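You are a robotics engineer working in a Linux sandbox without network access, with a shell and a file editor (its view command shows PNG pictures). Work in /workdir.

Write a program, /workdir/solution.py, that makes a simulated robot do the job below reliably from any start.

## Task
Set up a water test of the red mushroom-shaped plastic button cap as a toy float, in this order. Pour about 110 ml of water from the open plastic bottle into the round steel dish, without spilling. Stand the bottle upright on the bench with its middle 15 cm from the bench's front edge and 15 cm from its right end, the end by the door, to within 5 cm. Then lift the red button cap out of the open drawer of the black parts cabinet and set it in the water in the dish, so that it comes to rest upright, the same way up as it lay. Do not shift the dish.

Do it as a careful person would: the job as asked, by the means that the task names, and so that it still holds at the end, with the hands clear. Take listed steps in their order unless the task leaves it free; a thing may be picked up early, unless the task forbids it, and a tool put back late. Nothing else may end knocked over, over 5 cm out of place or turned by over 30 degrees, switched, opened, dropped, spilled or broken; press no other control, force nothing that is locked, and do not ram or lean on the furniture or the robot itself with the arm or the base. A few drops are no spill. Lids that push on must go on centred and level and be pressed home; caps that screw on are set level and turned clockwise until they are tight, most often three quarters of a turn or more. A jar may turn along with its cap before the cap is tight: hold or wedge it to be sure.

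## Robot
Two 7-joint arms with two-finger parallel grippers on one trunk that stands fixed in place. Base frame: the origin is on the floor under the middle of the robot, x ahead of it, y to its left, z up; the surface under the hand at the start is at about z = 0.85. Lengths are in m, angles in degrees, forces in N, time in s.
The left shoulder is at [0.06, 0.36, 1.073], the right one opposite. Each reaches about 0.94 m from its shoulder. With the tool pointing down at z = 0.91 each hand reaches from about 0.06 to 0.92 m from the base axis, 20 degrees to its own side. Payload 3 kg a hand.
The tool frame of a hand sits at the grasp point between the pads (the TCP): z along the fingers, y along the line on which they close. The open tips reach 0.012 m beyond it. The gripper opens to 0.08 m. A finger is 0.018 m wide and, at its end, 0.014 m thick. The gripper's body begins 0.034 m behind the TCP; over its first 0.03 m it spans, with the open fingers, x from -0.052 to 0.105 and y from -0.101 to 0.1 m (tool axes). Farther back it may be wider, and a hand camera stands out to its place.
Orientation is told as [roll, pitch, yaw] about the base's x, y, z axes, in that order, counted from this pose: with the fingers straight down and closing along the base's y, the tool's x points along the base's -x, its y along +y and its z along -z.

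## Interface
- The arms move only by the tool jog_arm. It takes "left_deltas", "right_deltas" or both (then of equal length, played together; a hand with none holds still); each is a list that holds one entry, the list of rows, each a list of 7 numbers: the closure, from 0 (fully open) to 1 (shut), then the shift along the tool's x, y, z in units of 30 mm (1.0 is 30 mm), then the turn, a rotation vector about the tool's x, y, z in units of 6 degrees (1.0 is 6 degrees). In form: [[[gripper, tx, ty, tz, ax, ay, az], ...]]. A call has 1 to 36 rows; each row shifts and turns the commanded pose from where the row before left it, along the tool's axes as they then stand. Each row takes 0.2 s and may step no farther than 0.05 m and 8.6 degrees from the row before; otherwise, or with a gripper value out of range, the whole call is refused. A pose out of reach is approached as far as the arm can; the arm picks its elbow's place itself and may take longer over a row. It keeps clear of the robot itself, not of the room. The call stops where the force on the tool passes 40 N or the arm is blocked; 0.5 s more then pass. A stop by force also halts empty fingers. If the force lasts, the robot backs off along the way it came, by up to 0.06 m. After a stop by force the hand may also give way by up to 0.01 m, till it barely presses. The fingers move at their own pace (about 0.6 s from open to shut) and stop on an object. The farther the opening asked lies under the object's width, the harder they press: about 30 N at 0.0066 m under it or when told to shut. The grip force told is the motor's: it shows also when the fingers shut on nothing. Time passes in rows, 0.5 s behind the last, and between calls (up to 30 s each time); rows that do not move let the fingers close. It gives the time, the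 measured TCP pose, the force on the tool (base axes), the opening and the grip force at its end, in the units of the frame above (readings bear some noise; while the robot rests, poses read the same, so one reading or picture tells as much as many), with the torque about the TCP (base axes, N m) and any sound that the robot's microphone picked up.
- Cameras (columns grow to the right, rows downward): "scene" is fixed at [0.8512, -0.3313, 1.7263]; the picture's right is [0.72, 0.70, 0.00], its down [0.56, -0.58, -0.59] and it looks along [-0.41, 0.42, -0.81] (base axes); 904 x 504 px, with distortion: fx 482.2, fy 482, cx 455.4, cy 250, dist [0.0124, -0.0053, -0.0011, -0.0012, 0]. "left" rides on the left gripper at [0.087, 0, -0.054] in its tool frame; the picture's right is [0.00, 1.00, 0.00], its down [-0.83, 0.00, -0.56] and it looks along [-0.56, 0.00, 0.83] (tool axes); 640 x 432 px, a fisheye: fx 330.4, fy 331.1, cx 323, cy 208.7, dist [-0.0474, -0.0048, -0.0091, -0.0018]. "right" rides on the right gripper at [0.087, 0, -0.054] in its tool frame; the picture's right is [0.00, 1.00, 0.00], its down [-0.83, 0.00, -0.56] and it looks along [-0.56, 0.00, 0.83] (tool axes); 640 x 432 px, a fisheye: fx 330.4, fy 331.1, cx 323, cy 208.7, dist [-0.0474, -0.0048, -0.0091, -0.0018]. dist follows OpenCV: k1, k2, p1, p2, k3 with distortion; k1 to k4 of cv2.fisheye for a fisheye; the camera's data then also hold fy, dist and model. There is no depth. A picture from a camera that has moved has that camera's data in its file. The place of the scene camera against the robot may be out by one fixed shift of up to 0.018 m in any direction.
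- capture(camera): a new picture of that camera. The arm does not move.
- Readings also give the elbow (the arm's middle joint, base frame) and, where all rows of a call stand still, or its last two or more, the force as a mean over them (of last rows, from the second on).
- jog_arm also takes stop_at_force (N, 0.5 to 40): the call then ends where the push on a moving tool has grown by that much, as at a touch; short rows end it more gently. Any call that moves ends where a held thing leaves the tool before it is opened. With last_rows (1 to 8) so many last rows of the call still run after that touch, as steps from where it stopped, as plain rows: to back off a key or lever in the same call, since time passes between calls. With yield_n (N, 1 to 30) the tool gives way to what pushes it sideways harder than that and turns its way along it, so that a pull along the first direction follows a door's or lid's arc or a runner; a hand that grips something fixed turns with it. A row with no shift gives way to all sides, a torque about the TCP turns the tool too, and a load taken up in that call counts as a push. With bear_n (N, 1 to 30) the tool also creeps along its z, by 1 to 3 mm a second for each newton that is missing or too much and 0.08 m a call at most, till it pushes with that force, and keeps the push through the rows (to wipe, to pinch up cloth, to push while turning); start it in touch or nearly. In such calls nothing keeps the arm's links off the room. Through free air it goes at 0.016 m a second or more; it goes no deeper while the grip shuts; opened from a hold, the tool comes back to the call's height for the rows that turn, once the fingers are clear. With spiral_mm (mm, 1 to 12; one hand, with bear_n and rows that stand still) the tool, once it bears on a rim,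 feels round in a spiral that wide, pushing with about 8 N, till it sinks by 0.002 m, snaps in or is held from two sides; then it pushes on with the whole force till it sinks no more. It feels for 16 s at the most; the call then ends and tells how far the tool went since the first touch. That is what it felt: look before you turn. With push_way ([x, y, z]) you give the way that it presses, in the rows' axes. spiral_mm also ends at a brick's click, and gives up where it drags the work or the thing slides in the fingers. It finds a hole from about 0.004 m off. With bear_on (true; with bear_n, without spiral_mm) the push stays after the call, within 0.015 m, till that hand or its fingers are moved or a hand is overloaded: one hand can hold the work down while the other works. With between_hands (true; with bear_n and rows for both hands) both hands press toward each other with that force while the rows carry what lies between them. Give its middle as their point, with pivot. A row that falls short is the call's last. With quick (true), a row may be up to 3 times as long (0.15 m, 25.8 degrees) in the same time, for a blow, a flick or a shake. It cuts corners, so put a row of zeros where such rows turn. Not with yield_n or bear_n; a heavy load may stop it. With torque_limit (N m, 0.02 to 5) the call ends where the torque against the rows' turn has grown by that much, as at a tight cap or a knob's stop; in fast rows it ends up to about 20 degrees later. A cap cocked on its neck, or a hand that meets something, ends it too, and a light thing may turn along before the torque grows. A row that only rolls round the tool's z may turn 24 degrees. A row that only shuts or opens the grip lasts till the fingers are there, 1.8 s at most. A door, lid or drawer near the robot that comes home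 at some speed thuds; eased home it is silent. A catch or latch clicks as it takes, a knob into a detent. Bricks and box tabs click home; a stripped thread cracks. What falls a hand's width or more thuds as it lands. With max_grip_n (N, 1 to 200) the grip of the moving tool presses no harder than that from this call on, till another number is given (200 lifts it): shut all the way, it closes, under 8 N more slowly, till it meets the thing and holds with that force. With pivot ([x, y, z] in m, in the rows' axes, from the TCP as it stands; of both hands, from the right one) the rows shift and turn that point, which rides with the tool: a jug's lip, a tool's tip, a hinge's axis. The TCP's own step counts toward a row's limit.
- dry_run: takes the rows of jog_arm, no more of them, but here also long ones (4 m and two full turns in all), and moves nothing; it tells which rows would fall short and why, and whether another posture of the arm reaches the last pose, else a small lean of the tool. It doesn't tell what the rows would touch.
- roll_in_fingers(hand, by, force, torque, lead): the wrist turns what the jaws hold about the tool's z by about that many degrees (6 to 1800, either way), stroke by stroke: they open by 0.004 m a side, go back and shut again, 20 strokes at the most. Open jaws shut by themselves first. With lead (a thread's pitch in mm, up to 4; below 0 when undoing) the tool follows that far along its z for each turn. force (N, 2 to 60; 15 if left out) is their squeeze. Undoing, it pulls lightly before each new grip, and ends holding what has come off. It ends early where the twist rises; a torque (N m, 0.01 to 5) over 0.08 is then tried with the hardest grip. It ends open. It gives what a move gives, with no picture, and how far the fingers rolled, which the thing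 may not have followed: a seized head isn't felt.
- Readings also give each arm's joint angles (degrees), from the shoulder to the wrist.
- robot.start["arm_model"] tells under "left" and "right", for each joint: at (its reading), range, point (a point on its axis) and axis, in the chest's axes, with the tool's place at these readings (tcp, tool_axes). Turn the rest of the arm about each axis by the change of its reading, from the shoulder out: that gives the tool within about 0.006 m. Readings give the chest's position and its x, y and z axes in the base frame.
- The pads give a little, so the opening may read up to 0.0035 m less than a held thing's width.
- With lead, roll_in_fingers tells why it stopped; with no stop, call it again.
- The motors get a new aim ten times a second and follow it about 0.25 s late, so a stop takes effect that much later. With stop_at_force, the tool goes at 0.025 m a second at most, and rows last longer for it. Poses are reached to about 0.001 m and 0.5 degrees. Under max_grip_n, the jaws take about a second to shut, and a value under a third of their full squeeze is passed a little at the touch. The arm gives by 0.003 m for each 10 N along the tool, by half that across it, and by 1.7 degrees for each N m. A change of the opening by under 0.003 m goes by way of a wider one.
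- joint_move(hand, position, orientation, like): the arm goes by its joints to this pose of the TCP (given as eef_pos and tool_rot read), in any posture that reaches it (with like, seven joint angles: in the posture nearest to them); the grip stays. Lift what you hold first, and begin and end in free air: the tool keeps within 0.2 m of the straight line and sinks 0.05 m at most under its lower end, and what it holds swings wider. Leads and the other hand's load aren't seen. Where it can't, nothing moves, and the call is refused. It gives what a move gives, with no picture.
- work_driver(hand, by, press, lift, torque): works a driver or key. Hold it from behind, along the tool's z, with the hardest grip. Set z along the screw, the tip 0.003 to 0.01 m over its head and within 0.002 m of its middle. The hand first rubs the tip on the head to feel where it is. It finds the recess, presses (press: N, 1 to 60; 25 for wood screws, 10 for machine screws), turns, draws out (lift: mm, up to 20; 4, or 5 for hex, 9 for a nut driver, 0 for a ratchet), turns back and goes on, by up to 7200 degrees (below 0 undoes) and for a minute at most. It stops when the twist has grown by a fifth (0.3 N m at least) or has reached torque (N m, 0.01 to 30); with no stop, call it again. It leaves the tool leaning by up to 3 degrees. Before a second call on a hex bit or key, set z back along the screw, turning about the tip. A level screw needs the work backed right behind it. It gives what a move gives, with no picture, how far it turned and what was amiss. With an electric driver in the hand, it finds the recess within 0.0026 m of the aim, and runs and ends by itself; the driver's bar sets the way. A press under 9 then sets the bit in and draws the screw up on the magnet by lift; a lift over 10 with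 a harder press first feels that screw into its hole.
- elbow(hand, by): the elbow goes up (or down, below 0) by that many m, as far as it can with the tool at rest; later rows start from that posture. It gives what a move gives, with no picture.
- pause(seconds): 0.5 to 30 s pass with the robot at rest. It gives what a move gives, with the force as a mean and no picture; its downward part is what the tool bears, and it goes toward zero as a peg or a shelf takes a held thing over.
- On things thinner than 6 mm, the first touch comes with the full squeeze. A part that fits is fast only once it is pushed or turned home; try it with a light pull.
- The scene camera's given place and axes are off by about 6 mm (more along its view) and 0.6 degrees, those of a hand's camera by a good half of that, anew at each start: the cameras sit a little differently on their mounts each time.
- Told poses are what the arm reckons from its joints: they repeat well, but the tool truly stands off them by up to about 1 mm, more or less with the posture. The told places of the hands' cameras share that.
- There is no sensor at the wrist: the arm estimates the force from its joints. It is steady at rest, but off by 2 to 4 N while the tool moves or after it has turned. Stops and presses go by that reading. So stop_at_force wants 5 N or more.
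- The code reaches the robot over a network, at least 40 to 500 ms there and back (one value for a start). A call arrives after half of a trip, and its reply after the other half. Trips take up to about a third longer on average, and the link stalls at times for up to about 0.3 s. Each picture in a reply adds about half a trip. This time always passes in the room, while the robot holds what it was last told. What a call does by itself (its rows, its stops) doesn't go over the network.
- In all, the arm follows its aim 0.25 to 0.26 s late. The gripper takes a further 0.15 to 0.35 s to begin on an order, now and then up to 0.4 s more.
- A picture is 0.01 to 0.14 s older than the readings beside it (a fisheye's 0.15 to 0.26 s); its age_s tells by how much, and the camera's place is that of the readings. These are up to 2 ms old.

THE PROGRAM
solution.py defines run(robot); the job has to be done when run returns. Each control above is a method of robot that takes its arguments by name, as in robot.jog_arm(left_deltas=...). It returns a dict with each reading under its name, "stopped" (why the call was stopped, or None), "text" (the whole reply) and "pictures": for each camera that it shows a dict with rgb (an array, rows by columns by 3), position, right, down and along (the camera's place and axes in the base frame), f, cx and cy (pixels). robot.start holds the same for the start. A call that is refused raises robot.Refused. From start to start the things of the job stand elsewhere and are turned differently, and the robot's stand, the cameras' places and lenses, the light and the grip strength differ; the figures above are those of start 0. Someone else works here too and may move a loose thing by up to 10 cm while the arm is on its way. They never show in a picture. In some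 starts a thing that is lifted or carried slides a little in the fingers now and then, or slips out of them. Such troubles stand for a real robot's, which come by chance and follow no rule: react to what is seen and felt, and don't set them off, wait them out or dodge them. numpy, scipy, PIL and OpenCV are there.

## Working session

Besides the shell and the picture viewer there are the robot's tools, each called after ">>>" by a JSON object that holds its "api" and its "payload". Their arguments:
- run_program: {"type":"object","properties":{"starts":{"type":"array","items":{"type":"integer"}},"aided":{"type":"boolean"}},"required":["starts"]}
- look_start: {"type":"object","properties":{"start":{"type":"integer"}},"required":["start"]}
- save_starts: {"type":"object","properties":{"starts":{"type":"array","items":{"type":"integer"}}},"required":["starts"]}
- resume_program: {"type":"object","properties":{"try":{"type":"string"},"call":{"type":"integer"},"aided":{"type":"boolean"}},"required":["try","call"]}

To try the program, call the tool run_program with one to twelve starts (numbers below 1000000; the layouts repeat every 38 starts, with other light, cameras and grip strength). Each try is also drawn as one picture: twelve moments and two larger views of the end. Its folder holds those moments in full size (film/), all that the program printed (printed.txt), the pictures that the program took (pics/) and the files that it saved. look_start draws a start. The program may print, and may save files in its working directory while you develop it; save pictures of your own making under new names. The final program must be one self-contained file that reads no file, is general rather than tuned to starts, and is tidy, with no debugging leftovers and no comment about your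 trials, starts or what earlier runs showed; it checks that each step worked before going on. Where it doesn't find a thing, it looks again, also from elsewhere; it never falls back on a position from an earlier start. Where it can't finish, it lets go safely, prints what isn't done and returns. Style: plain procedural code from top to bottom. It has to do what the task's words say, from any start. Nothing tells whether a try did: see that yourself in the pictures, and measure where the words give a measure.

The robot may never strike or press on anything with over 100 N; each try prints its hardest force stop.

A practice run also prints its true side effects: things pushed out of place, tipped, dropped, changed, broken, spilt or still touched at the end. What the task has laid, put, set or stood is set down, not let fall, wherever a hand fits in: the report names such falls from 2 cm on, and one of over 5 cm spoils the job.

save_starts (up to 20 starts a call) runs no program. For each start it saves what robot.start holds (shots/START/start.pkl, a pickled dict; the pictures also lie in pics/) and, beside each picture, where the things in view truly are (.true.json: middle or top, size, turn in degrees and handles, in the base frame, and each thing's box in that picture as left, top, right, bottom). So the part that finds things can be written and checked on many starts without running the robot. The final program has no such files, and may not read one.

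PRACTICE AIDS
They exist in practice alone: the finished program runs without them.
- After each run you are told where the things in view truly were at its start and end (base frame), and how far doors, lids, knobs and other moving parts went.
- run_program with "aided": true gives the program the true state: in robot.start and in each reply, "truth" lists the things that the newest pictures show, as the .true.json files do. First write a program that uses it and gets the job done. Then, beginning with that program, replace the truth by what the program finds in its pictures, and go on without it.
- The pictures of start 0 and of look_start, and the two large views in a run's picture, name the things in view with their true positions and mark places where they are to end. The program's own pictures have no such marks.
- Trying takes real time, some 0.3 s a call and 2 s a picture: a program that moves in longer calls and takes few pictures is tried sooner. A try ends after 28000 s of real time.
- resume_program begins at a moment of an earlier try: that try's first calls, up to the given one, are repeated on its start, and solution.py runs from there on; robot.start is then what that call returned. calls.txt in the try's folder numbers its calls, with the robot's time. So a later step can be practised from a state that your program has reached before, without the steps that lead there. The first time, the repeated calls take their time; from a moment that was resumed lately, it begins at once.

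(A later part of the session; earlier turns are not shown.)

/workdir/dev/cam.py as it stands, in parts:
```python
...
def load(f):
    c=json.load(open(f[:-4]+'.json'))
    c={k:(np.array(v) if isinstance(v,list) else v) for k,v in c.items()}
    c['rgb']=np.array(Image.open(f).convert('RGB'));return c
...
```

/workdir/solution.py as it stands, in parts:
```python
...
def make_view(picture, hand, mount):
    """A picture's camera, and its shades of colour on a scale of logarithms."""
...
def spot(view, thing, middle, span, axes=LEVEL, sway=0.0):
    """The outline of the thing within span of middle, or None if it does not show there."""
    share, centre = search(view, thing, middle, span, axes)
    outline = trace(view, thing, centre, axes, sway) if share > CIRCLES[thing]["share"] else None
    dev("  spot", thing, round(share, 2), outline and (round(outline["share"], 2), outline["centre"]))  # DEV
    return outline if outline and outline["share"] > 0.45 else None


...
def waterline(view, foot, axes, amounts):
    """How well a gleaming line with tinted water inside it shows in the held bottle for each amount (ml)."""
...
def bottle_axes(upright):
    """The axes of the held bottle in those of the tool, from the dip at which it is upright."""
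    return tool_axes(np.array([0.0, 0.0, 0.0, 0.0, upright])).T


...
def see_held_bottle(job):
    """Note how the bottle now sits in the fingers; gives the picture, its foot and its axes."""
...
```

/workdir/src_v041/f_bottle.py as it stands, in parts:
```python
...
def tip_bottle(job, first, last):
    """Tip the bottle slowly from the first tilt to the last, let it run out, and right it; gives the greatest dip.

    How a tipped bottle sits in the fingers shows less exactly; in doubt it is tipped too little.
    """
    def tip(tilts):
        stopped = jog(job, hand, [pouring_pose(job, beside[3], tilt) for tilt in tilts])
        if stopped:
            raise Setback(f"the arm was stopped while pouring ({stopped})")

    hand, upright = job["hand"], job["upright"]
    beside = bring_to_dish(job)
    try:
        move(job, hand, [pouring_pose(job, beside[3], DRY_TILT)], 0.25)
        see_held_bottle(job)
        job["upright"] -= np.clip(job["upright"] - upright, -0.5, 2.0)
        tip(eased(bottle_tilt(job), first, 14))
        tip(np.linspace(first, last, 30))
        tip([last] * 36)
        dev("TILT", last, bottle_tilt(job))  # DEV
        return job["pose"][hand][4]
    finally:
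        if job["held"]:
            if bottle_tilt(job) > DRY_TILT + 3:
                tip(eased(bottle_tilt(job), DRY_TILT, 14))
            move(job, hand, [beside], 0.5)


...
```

View /workdir/m041.png

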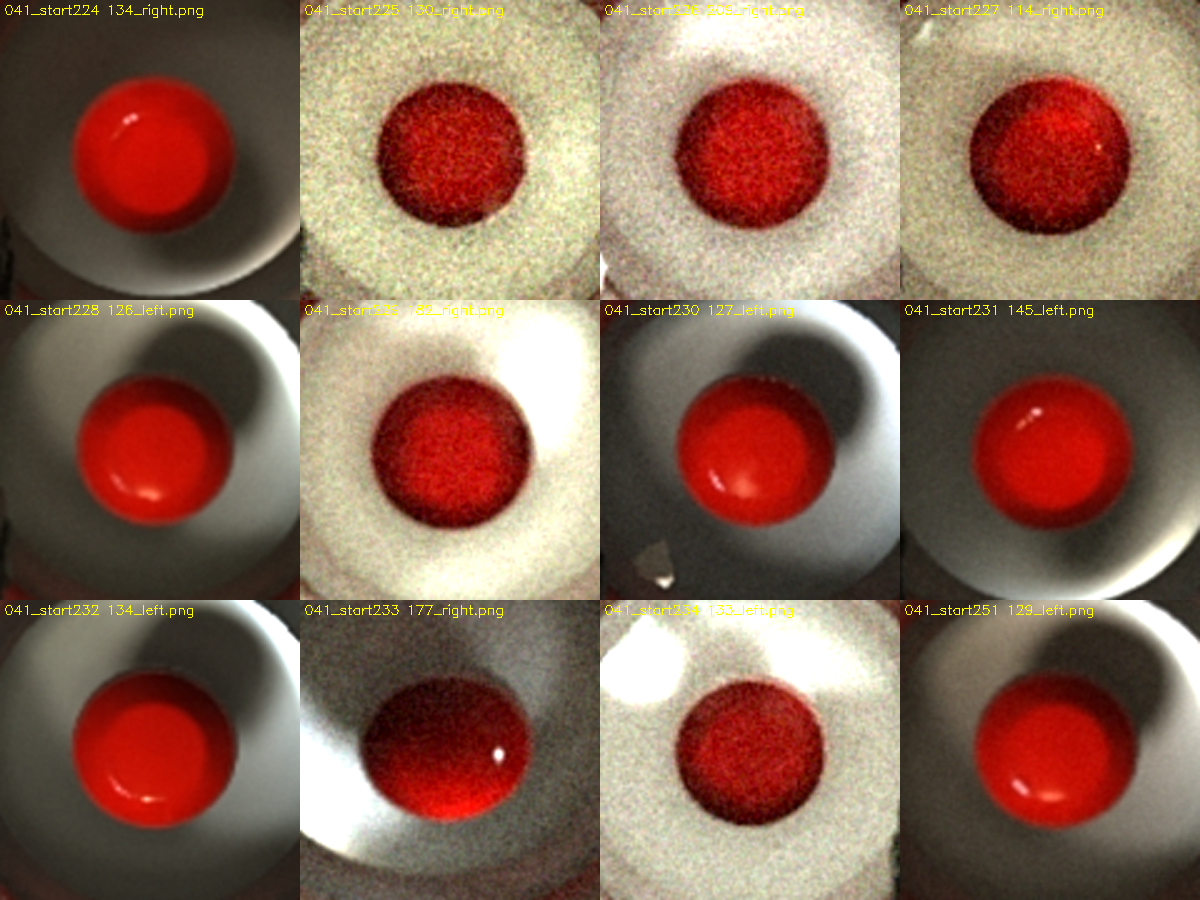

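>>> {"api": "run_program", "payload": {"starts": [232], "aided": true}}

```text
start 232: the program ran to its end; ended at 428 s after 142 calls; force stops 0; side effects: none; picture: runs/042_start232/film.png
truly, at the start (base frame, m): distilled water bottle middle [0.709, -0.112, 0.929], turned -102.0 degrees; parts dish middle [0.445, 0.373, 0.867], turned 158.0 degrees; bench front strip top [0.41, 0.65, 0.85], turned -90.0 degrees; mushroom button cap middle [0.877, 0.021, 0.907], turned -90.0 degrees; lid middle [0.6, -0.18, 0.858], turned -90.0 degrees; project box middle [0.877, 0.021, 0.886], turned -90.0 degrees; fifth-lowest-row far-right drawer middle [1.015, -0.009, 1.112], slid to 0.004 (shut 0.0, open 0.118); bottom-row far-right drawer middle [0.903, 0.021, 0.889], slid to 0.115 (shut 0.0, open 0.118); motors drawer middle [1.019, -0.009, 1.157], slid to 0.0 (shut 0.0, open 0.118); fourth-lowest-row far-right drawer middle [1.019, -0.009, 1.067], slid to 0.0 (shut 0.0, open 0.118); narrow perfboard middle [0.98, 0.035, 0.962], turned -90.0 degrees; proto drawer middle [1.018, 0.021, 1.2], slid to 0.0 (shut 0.0, open 0.118); small motor middle [0.934, 0.007, 0.881], turned -10.0 degrees; fifth-lowest-row seventh-from-left drawer middle [1.019, 0.051, 1.112], slid to 0.0 (shut 0.0, open 0.118); nuts drawer middle [1.019, 0.051, 1.157], slid to 0.0 (shut 0.0, open 0.118); fourth-lowest-row seventh-from-left drawer middle [1.019, 0.051, 1.067], slid to 0.0 (shut 0.0, open 0.118)
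truly, at the end (base frame, m): distilled water bottle middle [0.427, -0.177, 0.929], turned -75.0 degrees; parts dish middle [0.445, 0.373, 0.867], turned 158.0 degrees; bench front strip top [0.41, 0.65, 0.85], turned -90.0 degrees; mushroom button cap middle [0.444, 0.374, 0.867], turned 4.0 degrees; sweep button middle [0.587, 0.558, 0.883], slid to -0.0 (shut 0.0, open 0.003); battery pack middle [0.641, 0.562, 0.896], turned -90.0 degrees; servo tester switch middle [0.587, 0.594, 0.882], turned to -12.0 degrees (shut -12.0, open 12.0); servo angle dial middle [0.591, 0.638, 0.889], turned to -0.0 degrees (shut -90.0, open 90.0); servo tester middle [0.615, 0.6, 0.884], turned -90.0 degrees; jumper wire middle [0.557, 0.678, 0.852], turned 50.0 degrees
truly, parts that move: fifth-lowest-row far-right drawer slides from 0 (shut) to 118 (open) mm: 4 at the start, 4 to 4 on the way, 4 at the end; bottom-row far-right drawer slides from 0 (shut) to 118 (open) mm: 115 at the start, 114.9 to 115 on the way, 114.9 at the end; motors drawer slides from 0 (shut) to 118 (open) mm: 0 at the start, 0 to 0 on the way, 0 at the end; fourth-lowest-row far-right drawer slides from 0 (shut) to 118 (open) mm: 0 at the start, 0 to 0 on the way, 0 at the end; proto drawer slides from 0 (shut) to 118 (open) mm: 0 at the start, 0 to 0 on the way, 0 at the end; fifth-lowest-row seventh-from-left drawer slides from 0 (shut) to 118 (open) mm: 0 at the start, 0 to 0 on the way, 0 at the end; nuts drawer slides from 0 (shut) to 118 (open) mm: 0 at the start, 0 to 0 on the way, 0 at the end; fourth-lowest-row seventh-from-left drawer slides from 0 (shut) to 118 (open) mm: 0 at the start, 0 to 0 on the way, 0 at the end
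Poured 111 ml.
Setback: the cap slipped out of the fingers.
Setback: the cap slipped out of the fingers.
Done.
```

```bash
cd /workdir && ./mk final && cmp solution.py final_v041.py && grep -E "WATER|TILT|  ring" runs/042_start232/log.txt; grep PIC runs/042_start232/log.txt | grep see_held | head -1 | cut -c1-260; cat > dev/held.py <<'EOF'
import sys,glob,os,json,cv2,numpy as np
sys.path.insert(0,'.')
import solution as S
np.set_printoptions(precision=1,suppress=True)
C=np.array([[0,1,0],[-0.828,0,-0.56],[-0.56,0,0.828]])
for d in sys.argv[1:]:
    print(d)
    fs=sorted(glob.glob(d+'/pics/*_right.png'),key=lambda f:int(os.path.basename(f).split('_')[0]))
    for f in fs[7:]:
        j=json.load(open(f[:-4]+'.json')); j['rgb']=cv2.imread(f)[...,::-1]
        v=S.make_view(j,'right',np.zeros(6))
        tool=v['axes'].T@C; tcp=v['place']-tool@S.CAMERA_PLACE
        dip=np.degrees(np.arctan2(-tool[2,2],tool[2,0]))
        job=dict(hand='right',upright=10.,ring=S.bottle_axes(10.)[:,2]*0.061+[0,0,.003])
        S.take_view=lambda job,h:v; S.measured=lambda job,h:(tcp,tool)
        if S.spot(v,'bottle',tcp+tool@job['ring'],(0.02,0.008,0.02),tool@S.bottle_axes(10.),10.) is None: continue
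        try: sight=S.see_held_bottle(job)
        except S.Setback: continue
        w=''
        if abs(dip-job['upright'])<4:
            a=np.arange(50,235,1.5); sc=S.ndimage.gaussian_filter1d(S.waterline(*sight,a),1.0); w=(float(a[sc.argmax()]),round(float(sc.max()),2))
        print(' ',os.path.basename(f),'dip %.1f upright %.1f'%(dip,job['upright']),job['ring']*1000,w)
EOF
python3 dev/held.py runs/041_start232; awk '{printf "%s:%s:%s ", $1,$2,substr($4,1,3)}' runs/041_start232/calls.txt | cut -c330-1000
```

```text
1196 solution.py
  ring [ 1.5  0.1 58.4] -2.7 7.3
  ring [ 2.1  0.2 58.5] -0.3 7.0
WATER 199.5 0.75 0.18
  ring [ 2.1  0.  57.1] 0.3 7.3
TILT 87.05 87.08350839421847
  ring [ 0.7  0.4 58.1] 0.4 7.4
WATER 131.0 0.49 0.17
  ring [ 1.   0.2 57.7] 0.0 7.4
WATER 131.0 0.51 0.18
  ring [ 1.4 -0.5 57.4] -0.1 7.3
TILT 90.38272866177458 89.99061443171564
  ring [ 0.6 -0.1 58.2] 0.0 7.4
WATER 88.65 0.53 0.22
  ring [ 1.4 -0.6 58.3] -0.1 7.3
PIC {"camera": "right", "tag": "see_held_bottle<check_grip", "pose": [0.7083, -0.1095, 0.9997, -70.3047, 10.1999], "mount": [-0.00182, 0.00494, 0.00688, 0.00381, 0.00174, -0.00254], "at": {"bottle": [0.7092, -0.1126, 0.9909], "dish": [0.4447, 0.3726, 0.8845], 
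runs/041_start232
  044_right.png dip 10.0 upright 10.1 [ 68.6   0.4 -12.8] (198.5, 0.8)
  050_right.png dip 50.5 upright 10.2 [ 68.4   0.3 -12.3] 
  052_right.png dip 68.6 upright 10.2 [ 68.3   0.3 -12.1] 
  064_right.png dip 10.6 upright 9.9 [ 68.4   0.3 -12.1] (128.0, 0.51)
  068_right.png dip 10.6 upright 9.8 [ 68.4   0.3 -12.1] (128.0, 0.49)
  072_right.png dip 50.6 upright 8.6 [60.8  0.5 -8.9] 
  075_right.png dip 68.4 upright 8.8 [60.8  0.5 -8.8] 
  085_right.png dip 10.0 upright 8.9 [60.9  0.6 -8.9] (78.5, 0.52)
  088_right.png dip 9.2 upright 5.8 [60.5  0.6 -6.4] (83.0, 0.8)
:jog 30:81.8:jog 31:83.2:jog 32:85.6:pau 33:86.0:cap 34:97.7:jog 35:102.5:jog 36:107.2:jog 37:107.6:cap 38:112.6:jog 39:113.1:cap 40:117.6:jog 41:124.5:jog 42:132.7:jog 43:136.5:jog 44:142.1:jog 45:143.5:jog 46:146.0:pau 47:146.4:cap 48:149.9:jog 49:152.4:pau 50:152.9:cap 51:161.1:jog 52:165.5:jog 53:165.9:cap 54:170.7:jog 55:171.2:cap 56:175.6:jog 57:182.7:jog 58:190.8:jog 59:194.6:jog 60:200.1:jog 61:201.5:jog 62:203.9:pau 63:204.5:cap 64:213.3:jog 65:213.7:cap 66:216.2:jog 67:219.4:jog 68:221.3:jog 69:225.9:jog 70:226.4:cap 71:231.8:jog 72:235.9:joi 73:241.1:jog 74:245.2:jog 75:245.7:cap 76:252.6:jog 77:253.1:cap 78:259.2:jog 79:264.1:jog 80:264.5:cap 81:270.6
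```

```bash
cd /workdir && python3 - <<'EOF'
p='src/f_bottle.py'; s=open(p).read()
for old,new in (('''    hand, upright = job["hand"], job["upright"]
    beside = bring_to_dish''','''    hand, upright, ring = job["hand"], job["upright"], job["ring"]
    beside = bring_to_dish'''),
('''        job["upright"] -= np.clip(job["upright"] - upright, -0.5, 2.0)
''','''        slid = np.linalg.norm(job["ring"] - ring) > 0.004
        job["upright"] -= np.clip(job["upright"] - upright, 0.7 if slid else -0.5, 2.0)
''')):
    assert s.count(old)==1; s=s.replace(old,new)
open(p,'w').write(s)
EOF
./mk final; diff final_v041.py solution.py
```

```text
1197 solution.py
895c895
<     hand, upright = job["hand"], job["upright"]
---
>     hand, upright, ring = job["hand"], job["upright"], job["ring"]
900c900,901
<         job["upright"] -= np.clip(job["upright"] - upright, -0.5, 2.0)
---
>         slid = np.linalg.norm(job["ring"] - ring) > 0.004
>         job["upright"] -= np.clip(job["upright"] - upright, 0.7 if slid else -0.5, 2.0)
```

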